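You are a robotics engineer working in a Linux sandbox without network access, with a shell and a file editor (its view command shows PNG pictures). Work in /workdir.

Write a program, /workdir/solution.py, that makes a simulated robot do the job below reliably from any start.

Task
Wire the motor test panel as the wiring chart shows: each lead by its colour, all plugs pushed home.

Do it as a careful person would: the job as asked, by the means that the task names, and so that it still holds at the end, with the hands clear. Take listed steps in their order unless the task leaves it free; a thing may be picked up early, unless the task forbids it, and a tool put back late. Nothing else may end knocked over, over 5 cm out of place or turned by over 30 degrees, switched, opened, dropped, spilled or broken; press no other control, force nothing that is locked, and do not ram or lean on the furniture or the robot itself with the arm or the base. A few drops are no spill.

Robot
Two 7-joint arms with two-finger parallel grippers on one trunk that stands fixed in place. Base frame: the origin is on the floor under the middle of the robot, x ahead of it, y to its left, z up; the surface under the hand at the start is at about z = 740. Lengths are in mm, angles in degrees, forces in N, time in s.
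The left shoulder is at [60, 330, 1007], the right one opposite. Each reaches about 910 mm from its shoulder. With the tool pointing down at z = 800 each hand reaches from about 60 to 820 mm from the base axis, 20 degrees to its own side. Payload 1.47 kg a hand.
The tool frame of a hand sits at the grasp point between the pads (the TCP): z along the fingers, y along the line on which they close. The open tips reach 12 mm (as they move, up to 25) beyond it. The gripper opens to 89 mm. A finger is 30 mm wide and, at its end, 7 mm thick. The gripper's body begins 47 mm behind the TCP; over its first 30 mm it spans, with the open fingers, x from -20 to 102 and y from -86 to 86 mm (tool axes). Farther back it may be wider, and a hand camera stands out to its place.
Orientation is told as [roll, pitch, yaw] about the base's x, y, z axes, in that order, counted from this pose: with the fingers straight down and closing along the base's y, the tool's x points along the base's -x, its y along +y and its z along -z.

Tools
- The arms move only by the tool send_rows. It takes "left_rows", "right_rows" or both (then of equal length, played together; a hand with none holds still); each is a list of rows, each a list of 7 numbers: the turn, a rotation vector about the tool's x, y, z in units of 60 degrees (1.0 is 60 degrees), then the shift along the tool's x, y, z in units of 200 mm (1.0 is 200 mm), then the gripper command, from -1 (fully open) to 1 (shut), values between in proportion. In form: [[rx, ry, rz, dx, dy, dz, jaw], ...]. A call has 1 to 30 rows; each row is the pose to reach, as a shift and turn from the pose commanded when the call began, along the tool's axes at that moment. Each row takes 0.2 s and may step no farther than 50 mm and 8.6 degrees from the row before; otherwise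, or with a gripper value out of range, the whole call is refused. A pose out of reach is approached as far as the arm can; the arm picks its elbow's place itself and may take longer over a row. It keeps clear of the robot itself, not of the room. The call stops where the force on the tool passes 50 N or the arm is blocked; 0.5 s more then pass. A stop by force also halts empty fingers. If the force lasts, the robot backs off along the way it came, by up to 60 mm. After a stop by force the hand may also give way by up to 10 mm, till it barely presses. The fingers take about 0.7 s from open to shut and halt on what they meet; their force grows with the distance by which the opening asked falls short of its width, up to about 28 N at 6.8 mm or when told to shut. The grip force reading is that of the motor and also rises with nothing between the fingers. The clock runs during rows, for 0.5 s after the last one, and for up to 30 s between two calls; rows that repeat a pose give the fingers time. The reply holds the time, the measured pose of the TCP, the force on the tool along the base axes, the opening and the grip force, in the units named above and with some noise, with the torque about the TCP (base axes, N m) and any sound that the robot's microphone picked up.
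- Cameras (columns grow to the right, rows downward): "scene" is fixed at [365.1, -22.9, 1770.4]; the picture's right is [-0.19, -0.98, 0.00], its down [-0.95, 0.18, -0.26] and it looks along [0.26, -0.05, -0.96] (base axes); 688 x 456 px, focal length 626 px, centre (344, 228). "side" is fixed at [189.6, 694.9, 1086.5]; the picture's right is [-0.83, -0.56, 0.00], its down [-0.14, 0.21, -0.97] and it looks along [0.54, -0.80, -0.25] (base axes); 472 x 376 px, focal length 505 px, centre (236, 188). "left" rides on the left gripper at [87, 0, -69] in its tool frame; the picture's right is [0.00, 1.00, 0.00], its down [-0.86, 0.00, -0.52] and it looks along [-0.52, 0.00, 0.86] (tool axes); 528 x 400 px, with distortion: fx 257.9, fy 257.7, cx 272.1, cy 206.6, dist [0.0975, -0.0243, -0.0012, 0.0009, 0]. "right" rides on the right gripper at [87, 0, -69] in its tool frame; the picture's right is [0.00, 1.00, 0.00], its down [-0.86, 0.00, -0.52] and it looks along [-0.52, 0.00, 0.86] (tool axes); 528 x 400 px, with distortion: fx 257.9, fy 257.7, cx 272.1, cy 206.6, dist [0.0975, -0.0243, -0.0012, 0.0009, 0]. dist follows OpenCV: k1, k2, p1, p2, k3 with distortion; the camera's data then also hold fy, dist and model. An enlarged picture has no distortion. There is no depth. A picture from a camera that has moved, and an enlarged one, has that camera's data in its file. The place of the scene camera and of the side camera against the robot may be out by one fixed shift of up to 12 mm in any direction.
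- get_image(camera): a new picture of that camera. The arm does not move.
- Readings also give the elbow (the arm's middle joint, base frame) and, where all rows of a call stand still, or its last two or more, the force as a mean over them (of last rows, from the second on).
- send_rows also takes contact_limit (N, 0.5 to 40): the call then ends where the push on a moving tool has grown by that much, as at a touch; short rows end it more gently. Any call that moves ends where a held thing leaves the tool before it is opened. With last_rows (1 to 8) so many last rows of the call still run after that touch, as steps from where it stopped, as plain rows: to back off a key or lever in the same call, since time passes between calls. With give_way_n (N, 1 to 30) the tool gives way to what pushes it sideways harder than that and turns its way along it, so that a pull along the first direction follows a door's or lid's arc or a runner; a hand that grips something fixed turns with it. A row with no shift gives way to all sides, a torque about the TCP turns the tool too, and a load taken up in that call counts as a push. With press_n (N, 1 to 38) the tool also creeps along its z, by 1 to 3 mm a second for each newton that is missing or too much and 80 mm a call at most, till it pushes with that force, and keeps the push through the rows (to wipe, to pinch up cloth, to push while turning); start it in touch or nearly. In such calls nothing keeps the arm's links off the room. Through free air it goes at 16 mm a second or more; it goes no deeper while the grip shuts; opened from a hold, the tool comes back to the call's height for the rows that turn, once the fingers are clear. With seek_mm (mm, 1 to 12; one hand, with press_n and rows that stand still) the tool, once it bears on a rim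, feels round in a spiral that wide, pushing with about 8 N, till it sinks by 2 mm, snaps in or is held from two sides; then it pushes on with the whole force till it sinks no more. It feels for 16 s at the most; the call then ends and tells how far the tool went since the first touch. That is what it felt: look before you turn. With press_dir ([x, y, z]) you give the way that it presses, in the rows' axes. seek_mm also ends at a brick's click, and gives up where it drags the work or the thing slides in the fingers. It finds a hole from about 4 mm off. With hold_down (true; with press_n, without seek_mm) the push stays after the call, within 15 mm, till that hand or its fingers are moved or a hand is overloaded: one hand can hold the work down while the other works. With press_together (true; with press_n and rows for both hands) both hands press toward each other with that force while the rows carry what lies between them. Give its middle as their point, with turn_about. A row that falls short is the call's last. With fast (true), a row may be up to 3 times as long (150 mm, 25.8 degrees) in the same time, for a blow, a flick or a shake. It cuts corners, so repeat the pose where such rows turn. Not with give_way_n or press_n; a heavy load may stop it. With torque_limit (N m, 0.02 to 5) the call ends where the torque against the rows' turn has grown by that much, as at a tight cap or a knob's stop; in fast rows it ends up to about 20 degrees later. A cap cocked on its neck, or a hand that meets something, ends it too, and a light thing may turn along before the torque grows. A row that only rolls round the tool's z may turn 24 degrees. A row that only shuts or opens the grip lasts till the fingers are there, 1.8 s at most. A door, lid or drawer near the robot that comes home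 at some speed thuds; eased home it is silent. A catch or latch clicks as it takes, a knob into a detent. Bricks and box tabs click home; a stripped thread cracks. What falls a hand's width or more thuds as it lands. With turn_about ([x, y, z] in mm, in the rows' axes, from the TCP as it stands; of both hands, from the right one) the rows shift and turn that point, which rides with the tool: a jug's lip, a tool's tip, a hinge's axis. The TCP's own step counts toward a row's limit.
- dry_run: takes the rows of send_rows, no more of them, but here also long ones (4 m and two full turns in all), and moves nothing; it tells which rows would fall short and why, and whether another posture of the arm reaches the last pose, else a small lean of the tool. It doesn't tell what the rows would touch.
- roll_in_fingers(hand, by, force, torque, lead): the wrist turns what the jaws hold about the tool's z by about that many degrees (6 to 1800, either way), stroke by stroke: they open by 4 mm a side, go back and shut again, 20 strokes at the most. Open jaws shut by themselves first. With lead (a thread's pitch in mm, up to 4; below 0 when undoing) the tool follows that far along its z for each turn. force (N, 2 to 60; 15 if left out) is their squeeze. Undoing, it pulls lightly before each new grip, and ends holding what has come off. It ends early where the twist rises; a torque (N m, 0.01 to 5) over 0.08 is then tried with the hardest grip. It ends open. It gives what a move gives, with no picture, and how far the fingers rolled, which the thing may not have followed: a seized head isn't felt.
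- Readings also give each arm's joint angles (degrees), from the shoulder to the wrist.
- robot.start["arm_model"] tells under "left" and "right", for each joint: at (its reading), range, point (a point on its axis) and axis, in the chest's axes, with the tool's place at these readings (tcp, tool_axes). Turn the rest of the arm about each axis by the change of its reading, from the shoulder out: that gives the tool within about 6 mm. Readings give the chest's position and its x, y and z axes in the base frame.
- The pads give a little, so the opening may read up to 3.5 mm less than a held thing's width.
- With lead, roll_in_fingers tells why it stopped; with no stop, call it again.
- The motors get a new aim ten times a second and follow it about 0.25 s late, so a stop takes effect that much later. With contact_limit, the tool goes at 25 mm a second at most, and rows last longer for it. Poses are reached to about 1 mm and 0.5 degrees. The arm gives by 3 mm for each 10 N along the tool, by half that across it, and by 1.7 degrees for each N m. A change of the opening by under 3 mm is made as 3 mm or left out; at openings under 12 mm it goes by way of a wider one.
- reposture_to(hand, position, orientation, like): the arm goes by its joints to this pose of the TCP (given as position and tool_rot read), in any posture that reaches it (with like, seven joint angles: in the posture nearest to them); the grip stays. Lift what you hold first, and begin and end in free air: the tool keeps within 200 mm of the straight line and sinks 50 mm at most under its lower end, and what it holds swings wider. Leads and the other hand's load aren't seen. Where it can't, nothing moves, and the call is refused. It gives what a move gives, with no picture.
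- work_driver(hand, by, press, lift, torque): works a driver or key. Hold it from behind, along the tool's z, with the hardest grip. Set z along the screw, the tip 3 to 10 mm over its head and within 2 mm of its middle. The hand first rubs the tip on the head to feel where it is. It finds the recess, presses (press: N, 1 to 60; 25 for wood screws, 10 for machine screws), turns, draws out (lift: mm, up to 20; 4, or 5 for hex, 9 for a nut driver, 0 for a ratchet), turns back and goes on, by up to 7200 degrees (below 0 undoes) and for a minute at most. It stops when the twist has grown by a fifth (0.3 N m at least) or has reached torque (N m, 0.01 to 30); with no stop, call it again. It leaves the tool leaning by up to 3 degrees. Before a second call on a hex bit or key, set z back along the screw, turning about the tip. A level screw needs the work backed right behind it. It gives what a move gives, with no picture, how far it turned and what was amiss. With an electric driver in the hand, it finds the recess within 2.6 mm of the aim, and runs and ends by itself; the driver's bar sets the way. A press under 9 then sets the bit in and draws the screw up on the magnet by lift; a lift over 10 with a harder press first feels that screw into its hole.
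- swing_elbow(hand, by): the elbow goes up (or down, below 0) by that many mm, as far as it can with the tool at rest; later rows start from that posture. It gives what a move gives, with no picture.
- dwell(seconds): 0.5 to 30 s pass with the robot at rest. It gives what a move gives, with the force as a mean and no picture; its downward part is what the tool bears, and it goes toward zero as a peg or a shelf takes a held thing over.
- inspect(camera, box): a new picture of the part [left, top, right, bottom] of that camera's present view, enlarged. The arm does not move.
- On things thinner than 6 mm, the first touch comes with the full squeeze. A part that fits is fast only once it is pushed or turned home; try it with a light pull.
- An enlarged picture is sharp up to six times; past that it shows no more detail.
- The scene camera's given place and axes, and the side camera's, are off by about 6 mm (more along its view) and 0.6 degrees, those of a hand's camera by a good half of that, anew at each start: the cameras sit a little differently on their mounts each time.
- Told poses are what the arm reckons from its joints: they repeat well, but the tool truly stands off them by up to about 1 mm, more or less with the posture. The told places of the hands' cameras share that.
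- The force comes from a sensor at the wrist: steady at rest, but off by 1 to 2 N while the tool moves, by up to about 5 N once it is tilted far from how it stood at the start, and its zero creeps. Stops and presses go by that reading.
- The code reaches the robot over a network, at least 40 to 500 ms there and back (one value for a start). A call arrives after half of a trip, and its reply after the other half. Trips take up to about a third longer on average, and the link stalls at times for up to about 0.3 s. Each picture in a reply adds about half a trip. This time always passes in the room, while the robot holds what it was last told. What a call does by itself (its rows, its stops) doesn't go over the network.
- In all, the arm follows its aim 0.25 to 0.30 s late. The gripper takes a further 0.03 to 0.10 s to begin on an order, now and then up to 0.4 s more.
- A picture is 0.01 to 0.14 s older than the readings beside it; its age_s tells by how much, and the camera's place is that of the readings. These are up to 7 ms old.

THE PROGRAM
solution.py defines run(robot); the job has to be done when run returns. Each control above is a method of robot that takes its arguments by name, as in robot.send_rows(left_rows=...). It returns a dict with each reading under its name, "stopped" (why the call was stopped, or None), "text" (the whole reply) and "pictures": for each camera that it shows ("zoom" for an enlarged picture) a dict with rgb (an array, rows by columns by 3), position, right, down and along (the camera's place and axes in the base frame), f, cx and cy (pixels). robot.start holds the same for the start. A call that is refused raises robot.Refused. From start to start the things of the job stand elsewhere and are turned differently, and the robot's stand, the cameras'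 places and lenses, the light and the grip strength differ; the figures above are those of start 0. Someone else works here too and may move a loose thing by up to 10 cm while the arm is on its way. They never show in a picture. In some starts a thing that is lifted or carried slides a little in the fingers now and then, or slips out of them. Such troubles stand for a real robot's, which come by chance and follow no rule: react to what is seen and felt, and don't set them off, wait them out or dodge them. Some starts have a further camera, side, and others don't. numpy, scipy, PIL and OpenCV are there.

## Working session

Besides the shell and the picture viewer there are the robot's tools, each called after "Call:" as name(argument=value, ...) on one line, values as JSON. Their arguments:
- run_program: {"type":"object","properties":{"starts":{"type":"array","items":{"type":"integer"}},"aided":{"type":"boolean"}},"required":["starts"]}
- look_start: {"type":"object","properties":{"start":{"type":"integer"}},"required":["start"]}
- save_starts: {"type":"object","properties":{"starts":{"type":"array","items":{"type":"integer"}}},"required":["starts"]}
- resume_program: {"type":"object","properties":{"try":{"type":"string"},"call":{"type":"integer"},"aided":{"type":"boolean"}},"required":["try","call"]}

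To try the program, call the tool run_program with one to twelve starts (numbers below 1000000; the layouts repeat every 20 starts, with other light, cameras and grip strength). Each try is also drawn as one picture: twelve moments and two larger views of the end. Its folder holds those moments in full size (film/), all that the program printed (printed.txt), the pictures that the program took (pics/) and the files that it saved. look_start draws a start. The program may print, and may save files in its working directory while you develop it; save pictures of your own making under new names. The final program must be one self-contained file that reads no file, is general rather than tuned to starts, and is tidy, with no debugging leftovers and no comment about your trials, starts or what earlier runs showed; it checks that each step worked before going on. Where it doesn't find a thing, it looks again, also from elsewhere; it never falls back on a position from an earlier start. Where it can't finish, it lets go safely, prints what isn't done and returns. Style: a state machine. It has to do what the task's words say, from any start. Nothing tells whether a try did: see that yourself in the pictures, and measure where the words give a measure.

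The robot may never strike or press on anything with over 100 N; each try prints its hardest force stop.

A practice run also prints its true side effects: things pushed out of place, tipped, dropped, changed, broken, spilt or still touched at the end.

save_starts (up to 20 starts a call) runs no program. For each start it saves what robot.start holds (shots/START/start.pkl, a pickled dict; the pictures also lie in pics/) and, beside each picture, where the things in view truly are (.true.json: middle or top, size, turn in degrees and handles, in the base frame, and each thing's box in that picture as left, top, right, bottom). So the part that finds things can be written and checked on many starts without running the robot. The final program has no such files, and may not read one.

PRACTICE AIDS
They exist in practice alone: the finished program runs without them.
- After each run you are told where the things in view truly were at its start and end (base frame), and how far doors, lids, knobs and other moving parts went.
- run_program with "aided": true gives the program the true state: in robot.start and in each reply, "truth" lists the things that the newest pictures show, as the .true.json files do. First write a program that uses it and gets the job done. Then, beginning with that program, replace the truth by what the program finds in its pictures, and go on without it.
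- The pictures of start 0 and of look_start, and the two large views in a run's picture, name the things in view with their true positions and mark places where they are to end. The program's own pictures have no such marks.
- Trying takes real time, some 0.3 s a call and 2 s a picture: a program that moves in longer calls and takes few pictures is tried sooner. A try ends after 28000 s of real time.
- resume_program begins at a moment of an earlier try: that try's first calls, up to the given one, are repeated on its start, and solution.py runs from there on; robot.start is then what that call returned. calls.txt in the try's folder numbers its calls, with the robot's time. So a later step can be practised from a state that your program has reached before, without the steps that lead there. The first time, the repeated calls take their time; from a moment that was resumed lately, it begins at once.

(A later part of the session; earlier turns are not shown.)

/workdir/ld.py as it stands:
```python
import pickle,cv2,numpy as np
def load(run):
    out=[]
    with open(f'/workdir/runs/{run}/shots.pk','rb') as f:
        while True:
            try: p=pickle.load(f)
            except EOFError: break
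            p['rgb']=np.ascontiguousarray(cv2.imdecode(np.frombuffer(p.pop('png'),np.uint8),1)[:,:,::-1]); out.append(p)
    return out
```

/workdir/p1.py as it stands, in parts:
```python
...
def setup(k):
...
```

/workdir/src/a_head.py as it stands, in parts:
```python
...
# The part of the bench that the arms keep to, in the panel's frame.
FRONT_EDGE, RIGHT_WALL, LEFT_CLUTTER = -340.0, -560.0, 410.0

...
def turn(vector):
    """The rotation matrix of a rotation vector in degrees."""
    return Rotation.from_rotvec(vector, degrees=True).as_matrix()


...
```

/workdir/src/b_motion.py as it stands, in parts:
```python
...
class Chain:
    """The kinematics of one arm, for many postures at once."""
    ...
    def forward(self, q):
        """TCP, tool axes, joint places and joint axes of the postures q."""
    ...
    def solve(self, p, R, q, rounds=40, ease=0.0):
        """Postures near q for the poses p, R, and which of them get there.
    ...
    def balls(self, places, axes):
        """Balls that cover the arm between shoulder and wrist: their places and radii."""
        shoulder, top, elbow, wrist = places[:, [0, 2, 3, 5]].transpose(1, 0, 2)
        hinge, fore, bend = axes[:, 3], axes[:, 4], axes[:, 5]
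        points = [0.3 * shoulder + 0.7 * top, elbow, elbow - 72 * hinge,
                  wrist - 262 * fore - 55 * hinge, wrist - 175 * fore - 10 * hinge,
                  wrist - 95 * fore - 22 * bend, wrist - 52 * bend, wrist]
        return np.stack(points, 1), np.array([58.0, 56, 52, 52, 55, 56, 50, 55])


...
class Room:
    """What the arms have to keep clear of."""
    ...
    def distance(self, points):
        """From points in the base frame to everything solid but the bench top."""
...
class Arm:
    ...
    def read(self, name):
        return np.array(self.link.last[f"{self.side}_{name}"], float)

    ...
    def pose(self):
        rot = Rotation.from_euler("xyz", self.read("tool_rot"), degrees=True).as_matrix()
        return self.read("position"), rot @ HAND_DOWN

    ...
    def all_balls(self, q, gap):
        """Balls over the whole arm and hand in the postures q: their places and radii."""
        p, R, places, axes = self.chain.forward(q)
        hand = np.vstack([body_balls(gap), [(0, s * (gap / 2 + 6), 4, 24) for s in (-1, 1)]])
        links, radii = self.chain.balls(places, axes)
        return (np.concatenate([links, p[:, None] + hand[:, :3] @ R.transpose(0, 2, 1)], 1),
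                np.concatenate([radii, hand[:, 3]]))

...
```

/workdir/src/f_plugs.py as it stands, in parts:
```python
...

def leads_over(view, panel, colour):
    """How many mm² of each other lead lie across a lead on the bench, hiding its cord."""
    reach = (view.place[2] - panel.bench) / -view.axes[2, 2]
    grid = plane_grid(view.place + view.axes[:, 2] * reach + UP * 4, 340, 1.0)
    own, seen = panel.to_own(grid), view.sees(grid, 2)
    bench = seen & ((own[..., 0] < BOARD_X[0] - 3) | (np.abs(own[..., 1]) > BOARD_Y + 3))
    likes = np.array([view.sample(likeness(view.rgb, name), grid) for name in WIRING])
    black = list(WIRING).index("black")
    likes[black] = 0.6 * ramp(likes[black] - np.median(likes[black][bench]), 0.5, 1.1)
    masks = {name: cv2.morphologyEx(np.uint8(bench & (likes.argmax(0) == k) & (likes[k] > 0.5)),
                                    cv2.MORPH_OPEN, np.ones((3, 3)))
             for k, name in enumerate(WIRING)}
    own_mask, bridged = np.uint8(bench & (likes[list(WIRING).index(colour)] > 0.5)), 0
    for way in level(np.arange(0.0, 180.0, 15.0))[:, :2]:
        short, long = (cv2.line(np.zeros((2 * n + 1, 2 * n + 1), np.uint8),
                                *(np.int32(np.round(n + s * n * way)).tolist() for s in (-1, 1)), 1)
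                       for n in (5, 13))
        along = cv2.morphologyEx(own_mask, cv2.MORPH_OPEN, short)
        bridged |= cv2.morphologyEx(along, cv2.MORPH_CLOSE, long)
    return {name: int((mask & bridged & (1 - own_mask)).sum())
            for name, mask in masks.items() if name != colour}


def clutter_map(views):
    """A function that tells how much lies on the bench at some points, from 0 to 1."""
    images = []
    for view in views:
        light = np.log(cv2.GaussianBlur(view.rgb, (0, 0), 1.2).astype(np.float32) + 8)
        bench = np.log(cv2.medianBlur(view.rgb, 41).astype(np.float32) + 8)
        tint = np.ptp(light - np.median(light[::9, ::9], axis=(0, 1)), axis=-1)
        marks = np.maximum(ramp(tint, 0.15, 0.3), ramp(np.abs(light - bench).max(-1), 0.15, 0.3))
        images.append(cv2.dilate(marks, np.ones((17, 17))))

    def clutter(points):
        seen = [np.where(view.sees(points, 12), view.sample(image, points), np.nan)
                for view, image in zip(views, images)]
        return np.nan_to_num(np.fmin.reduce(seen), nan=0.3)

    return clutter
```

View /workdir/v/m.png

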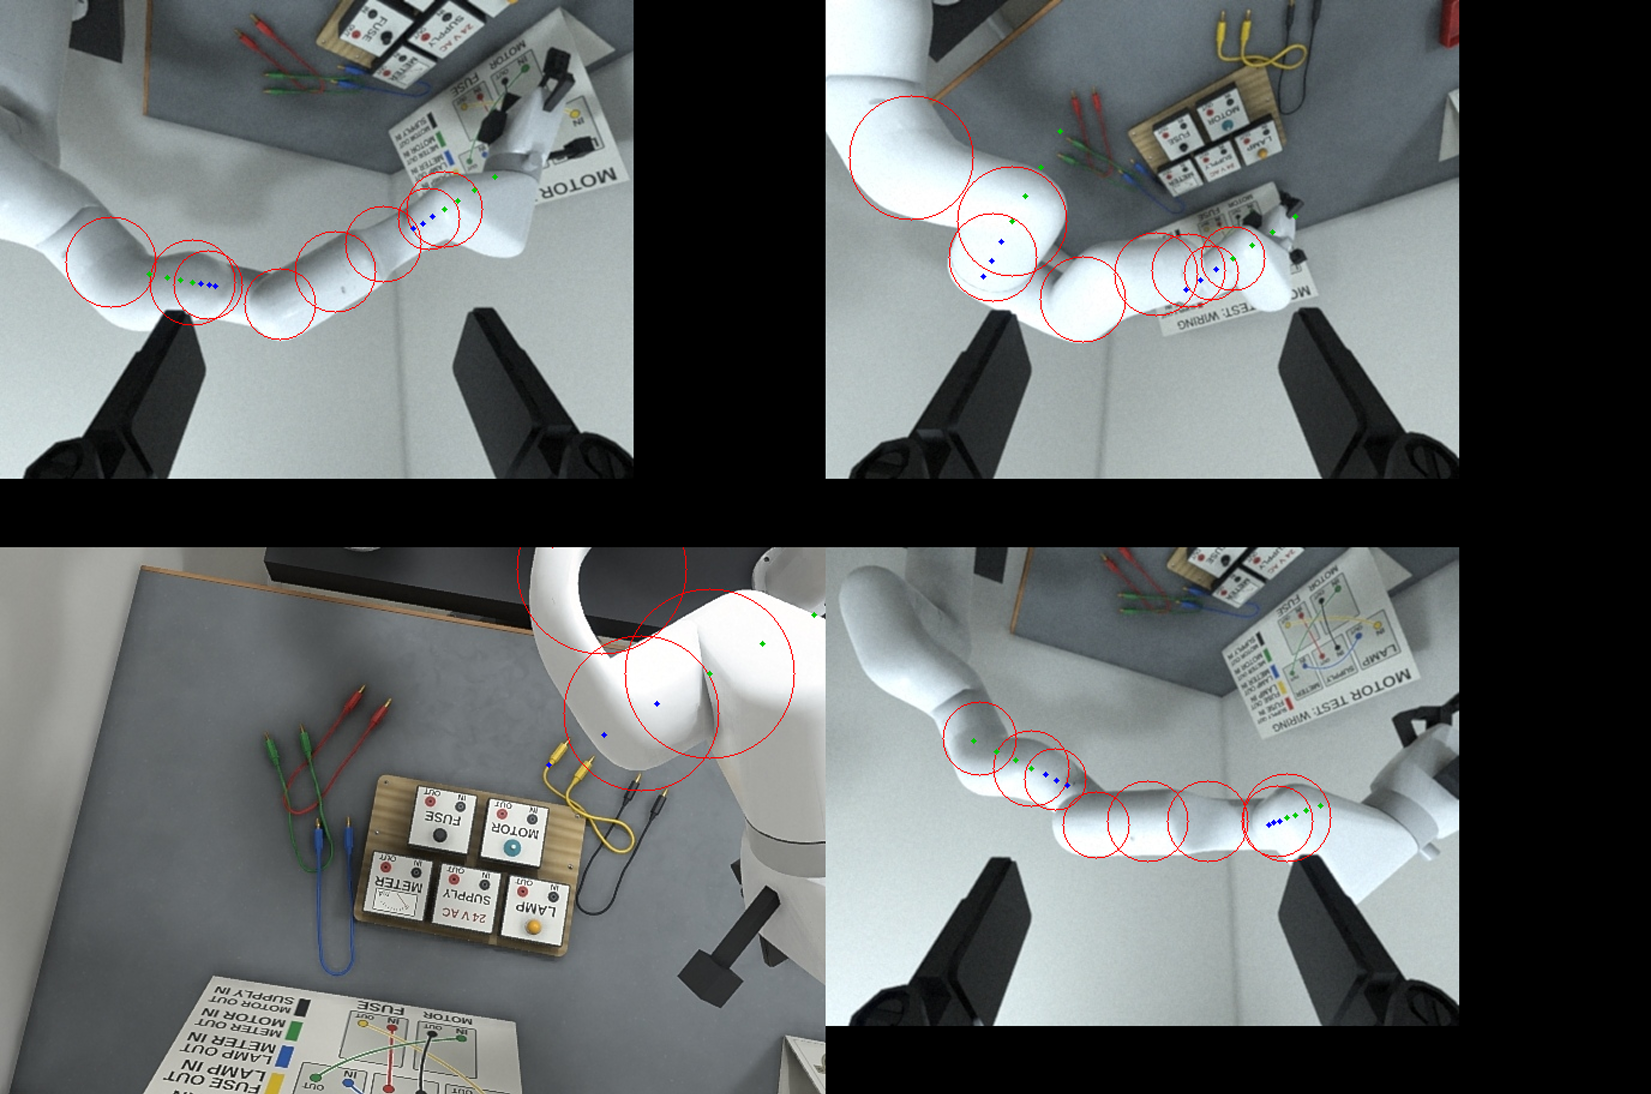

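```bash
cd /workdir && python3 - <<'E'
s=open('src/b_motion.py').read()
s=s.replace("0.3 * shoulder + 0.7 * top, elbow","0.2 * shoulder + 0.8 * top, elbow").replace("wrist - 95 * fore - 22 * bend","wrist - 95 * fore - 36 * bend").replace("[58.0, 56, 52, 52, 55, 56, 50, 55]","[60.0, 56, 52, 52, 55, 58, 50, 55]")
open('src/b_motion.py','w').write(s)
s=open('src/a_head.py').read().replace("-340.0, -560.0, 410.0","-340.0, -550.0, 410.0"); open('src/a_head.py','w').write(s)
s=open('src/f_plugs.py').read(); a=s.index('def leads_over'); b=s.index('def clutter_map'); open('src/f_plugs.py','w').write(s[:a]+s[b:])
E
cat > t1.py <<'E'
exec(open('p1.py').read().split("if __name__")[0])
for k in range(20):
    arms,panel,T=setup(k); room=Room(panel); a=arms[1]
    pts,r=a.all_balls(a.joints,40); print(k,panel.pose[:2],(room.distance(pts[0,:8])-r[:8]).round())
E
python3 t1.py; grep -h "posture off\|travel stopped" runs/013*/printed.txt | head -40; grep -c "carry cost" runs/013*/printed.txt; grep -n "no route" -B3 runs/013_start9/printed.txt | head; sed -n 490,500p runs/013_start9/log.txt | cut -c1-260
```

```text
0 [640. -30.] [316. 345. 289. 302. 302. 243. 198. 241.]
1 [540. -80.] [ 70.  47.   6.  36. 117. 146. 204. 238.]
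2 [540.  70.] [ 45.  62.   3.  63. 142. 156. 197. 237.]
3 [540.  20.] [ 44.  49.  -2.  56. 143. 171. 227. 262.]
4 [590. -80.] [ 86.  69.  24.  63. 148. 177. 235. 269.]
5 [540.  20.] [ 59.  60.   0.  47. 124. 136. 174. 215.]
6 [540.  20.] [ 69.  74.  15.  67. 145. 158. 197. 237.]
7 [640.  70.] [ 46.  64.   6.  62. 142. 157. 199. 239.]
8 [540.  20.] [ 73.  82.  23.  75. 154. 169. 211. 251.]
9 [590.  20.] [ 66.  70.  10.  61. 139. 152. 192. 232.]
10 [540.  20.] [ 46.  52.  -1.  56. 142. 169. 223. 258.]
11 [590.  70.] [ 50.  64.   3.  56. 130. 136. 169. 211.]
12 [540. -30.] [104.  94.  32.  53. 118. 115. 137. 182.]
13 [540.  20.] [ 71.  80.  22.  72. 152. 167. 210. 250.]
14 [590. -30.] [ 61.  56.   8.  53. 139. 169. 227. 261.]
15 [540.  20.] [ 47.  53.   1.  57. 143. 170. 225. 260.]
16 [540.  70.] [ 56.  69.   6.  57. 127. 130. 157. 200.]
17 [640.  70.] [ 41.  58.   0.  61. 142. 158. 201. 241.]
18 [590.  70.] [ 49.  64.   3.  60. 134. 142. 176. 217.]
19 [590.  70.] [ 43.  59.   0.  58. 136. 150. 190. 230.]
   posture off by 15.0 1.0
   posture off by 16.0 0.0
   posture off by 16.0 1.0
runs/013_start0/printed.txt:18
runs/013_start1/printed.txt:2
runs/013_start7/printed.txt:5
runs/013_start9/printed.txt:15
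250--- 760s #496 PLAN yellow LAMP IN
251-   plan left Grasp(angle=35, station=29.5, flipped=False, gap=26.0, cost=0.0) cost 0.6 [408.  214.4 745.3] 177 -> None
252--- 760s #496 TAKE yellow LAMP IN
253:   no route
490 t=759.9 send l [385.9, 137.4, 980.7] [0.0, 31.0, -119.8] F[ 0.1  0.1 -0.3] g88.8 q[ 137   63 -110  130   29   74   68] el[ -92  121 1155]  
491 inspect {'camera': 'left', 'box': [0, 0, 285, 216]} [FIND]
492 inspect {'camera': 'left', 'box': [243, 0, 528, 216]} [FIND]
493 inspect {'camera': 'left', 'box': [0, 184, 285, 400]} [FIND]
494 inspect {'camera': 'left', 'box': [243, 184, 528, 400]} [FIND]
495 inspect {'camera': 'left', 'box': [229, 171, 317, 238]} [FIND]
496 inspect {'camera': 'left', 'box': [215, 142, 303, 209]} [FIND]
497 t=764.8 send l [385.9, 137.4, 980.7] [0.0, 31.0, -119.8] F[ 0.   0.1 -0.3] g25.6 q[ 137   63 -110  130   29   74   68] el[ -92  121 1155]  
498 t=765.9 repo l [385.9, 137.4, 980.7] [0.0, 31.0, -119.8] F[ 0.   0.1 -0.3] g25.6 q[ 137   63 -110  130   29   74   68] el[ -92  121 1155] like_err 0  
499 t=767.7 send l [385.9, 137.4, 980.7] [0.0, 31.0, -119.8] F[ 0.1  0.1 -0.3] g88.8 q[ 137   63 -110  130   29   74   68] el[ -92  121 1155]  
500 inspect {'camera': 'left', 'box': [0, 0, 285, 216]} [FIND]
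```

```bash
cd /workdir && cat > t1.py <<'E'
exec(open('common.py').read())
st=pickle.load(open('shots/0/start.pkl','rb')); C={'l':Chain(st,'left'),'r':Chain(st,'right')}
res=[]
for run in ('013_start0','013_start9','013_start7'):
    prev={}
    for l in open(f'runs/{run}/log.txt'):
        m=re.match(r'(\d+) t=\S+ (\w+) (\w) \[(.*?)\] \[(.*?)\].*? q\[(.*?)\]',l)
        if not m: continue
        h=m[3]; q=np.radians([float(x) for x in m[6].split()])
        if m[2]=='send' and h in prev and np.abs(q-prev[h]).max()>0.2:
            ch=C[h]; p0,R0=ch.forward(prev[h])[:2]; p1,R1=ch.forward(q)[:2]; x=prev[h][None]
            rv=Rotation.from_matrix(R1[0]@R0[0].T).as_rotvec(degrees=True)
            for s in np.linspace(0,1,12)[1:]: x,ok=ch.solve(p0+s*(p1-p0),turn(rv*s)@R0,x,4)
            e=ch.forward(x)[2][0,3]; e1=ch.forward(q)[2][0,3]; e0=ch.forward(prev[h])[2][0,3]
            res.append((np.linalg.norm(e-e1),run[-1],m[1],h,(e1-e).round(),np.linalg.norm(e1-e0).round(),np.degrees(q).round()))
        prev[h]=q
res.sort(key=lambda r:-r[0]); print(len(res),np.percentile([r[0] for r in res],[50,75,90,97]))
for r in res[:12]: print(r)
E
python3 t1.py
```

```text
142 [1.02 2.08 3.4  6.64]
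(np.float64(17.38303647219633), '9', '547', 'l', array([ 8., 15., -3.]), np.float64(106.0), array([ 111.,  -10.,  -87.,  130.,  -58.,   27., -112.]))
(np.float64(16.382233107803014), '0', '363', 'l', array([ -5., -15.,  -4.]), np.float64(15.0), array([-134.,  -32.,  150.,  102.,   64.,   56.,   70.]))
(np.float64(9.482988088971993), '0', '639', 'r', array([ 1., -9., -4.]), np.float64(10.0), array([ 152.,  -37., -141.,  101.,  -29.,   52.,  114.]))
(np.float64(8.514817053201643), '9', '130', 'r', array([ 6., -6., -3.]), np.float64(85.0), array([ -67.,   21.,  109.,  136.,  -72.,   34., -102.]))
(np.float64(6.891895318601127), '0', '638', 'r', array([ 1., -6., -2.]), np.float64(14.0), array([ 151.,  -35., -142.,  103.,  -28.,   51.,   99.]))
(np.float64(5.7828446713562345), '0', '708', 'r', array([ 1., -5., -3.]), np.float64(34.0), array([ -30.,   36.,   43.,  115.,  -52.,    8., -160.]))
(np.float64(4.376000982034869), '0', '689', 'r', array([-1.,  4.,  2.]), np.float64(53.0), array([ 129.,  -26., -115.,  124.,  -32.,   49.,   95.]))
(np.float64(4.110075239855348), '9', '451', 'l', array([-3., -3., -1.]), np.float64(12.0), array([ 88.,  23., -44., 123.,  22.,  42.,   9.]))
(np.float64(3.8554997084740585), '9', '413', 'l', array([-2., -3., -1.]), np.float64(17.0), array([ 93.,  16., -53., 133.,  20.,  39.,   8.]))
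(np.float64(3.8403847999693776), '7', '116', 'r', array([-1.,  4., -0.]), np.float64(16.0), array([ 25.,  30., -12., 102.,   9.,  48., -83.]))
(np.float64(3.7128801582421986), '0', '108', 'r', array([ 2., -3., -2.]), np.float64(40.0), array([ -32.,   30.,   64.,  117.,  -46.,   46., -124.]))
(np.float64(3.6933459837428346), '0', '409', 'l', array([-2., -3.,  2.]), np.float64(21.0), array([-35.,  36.,  69., 123., -44.,  52.,  49.]))
```

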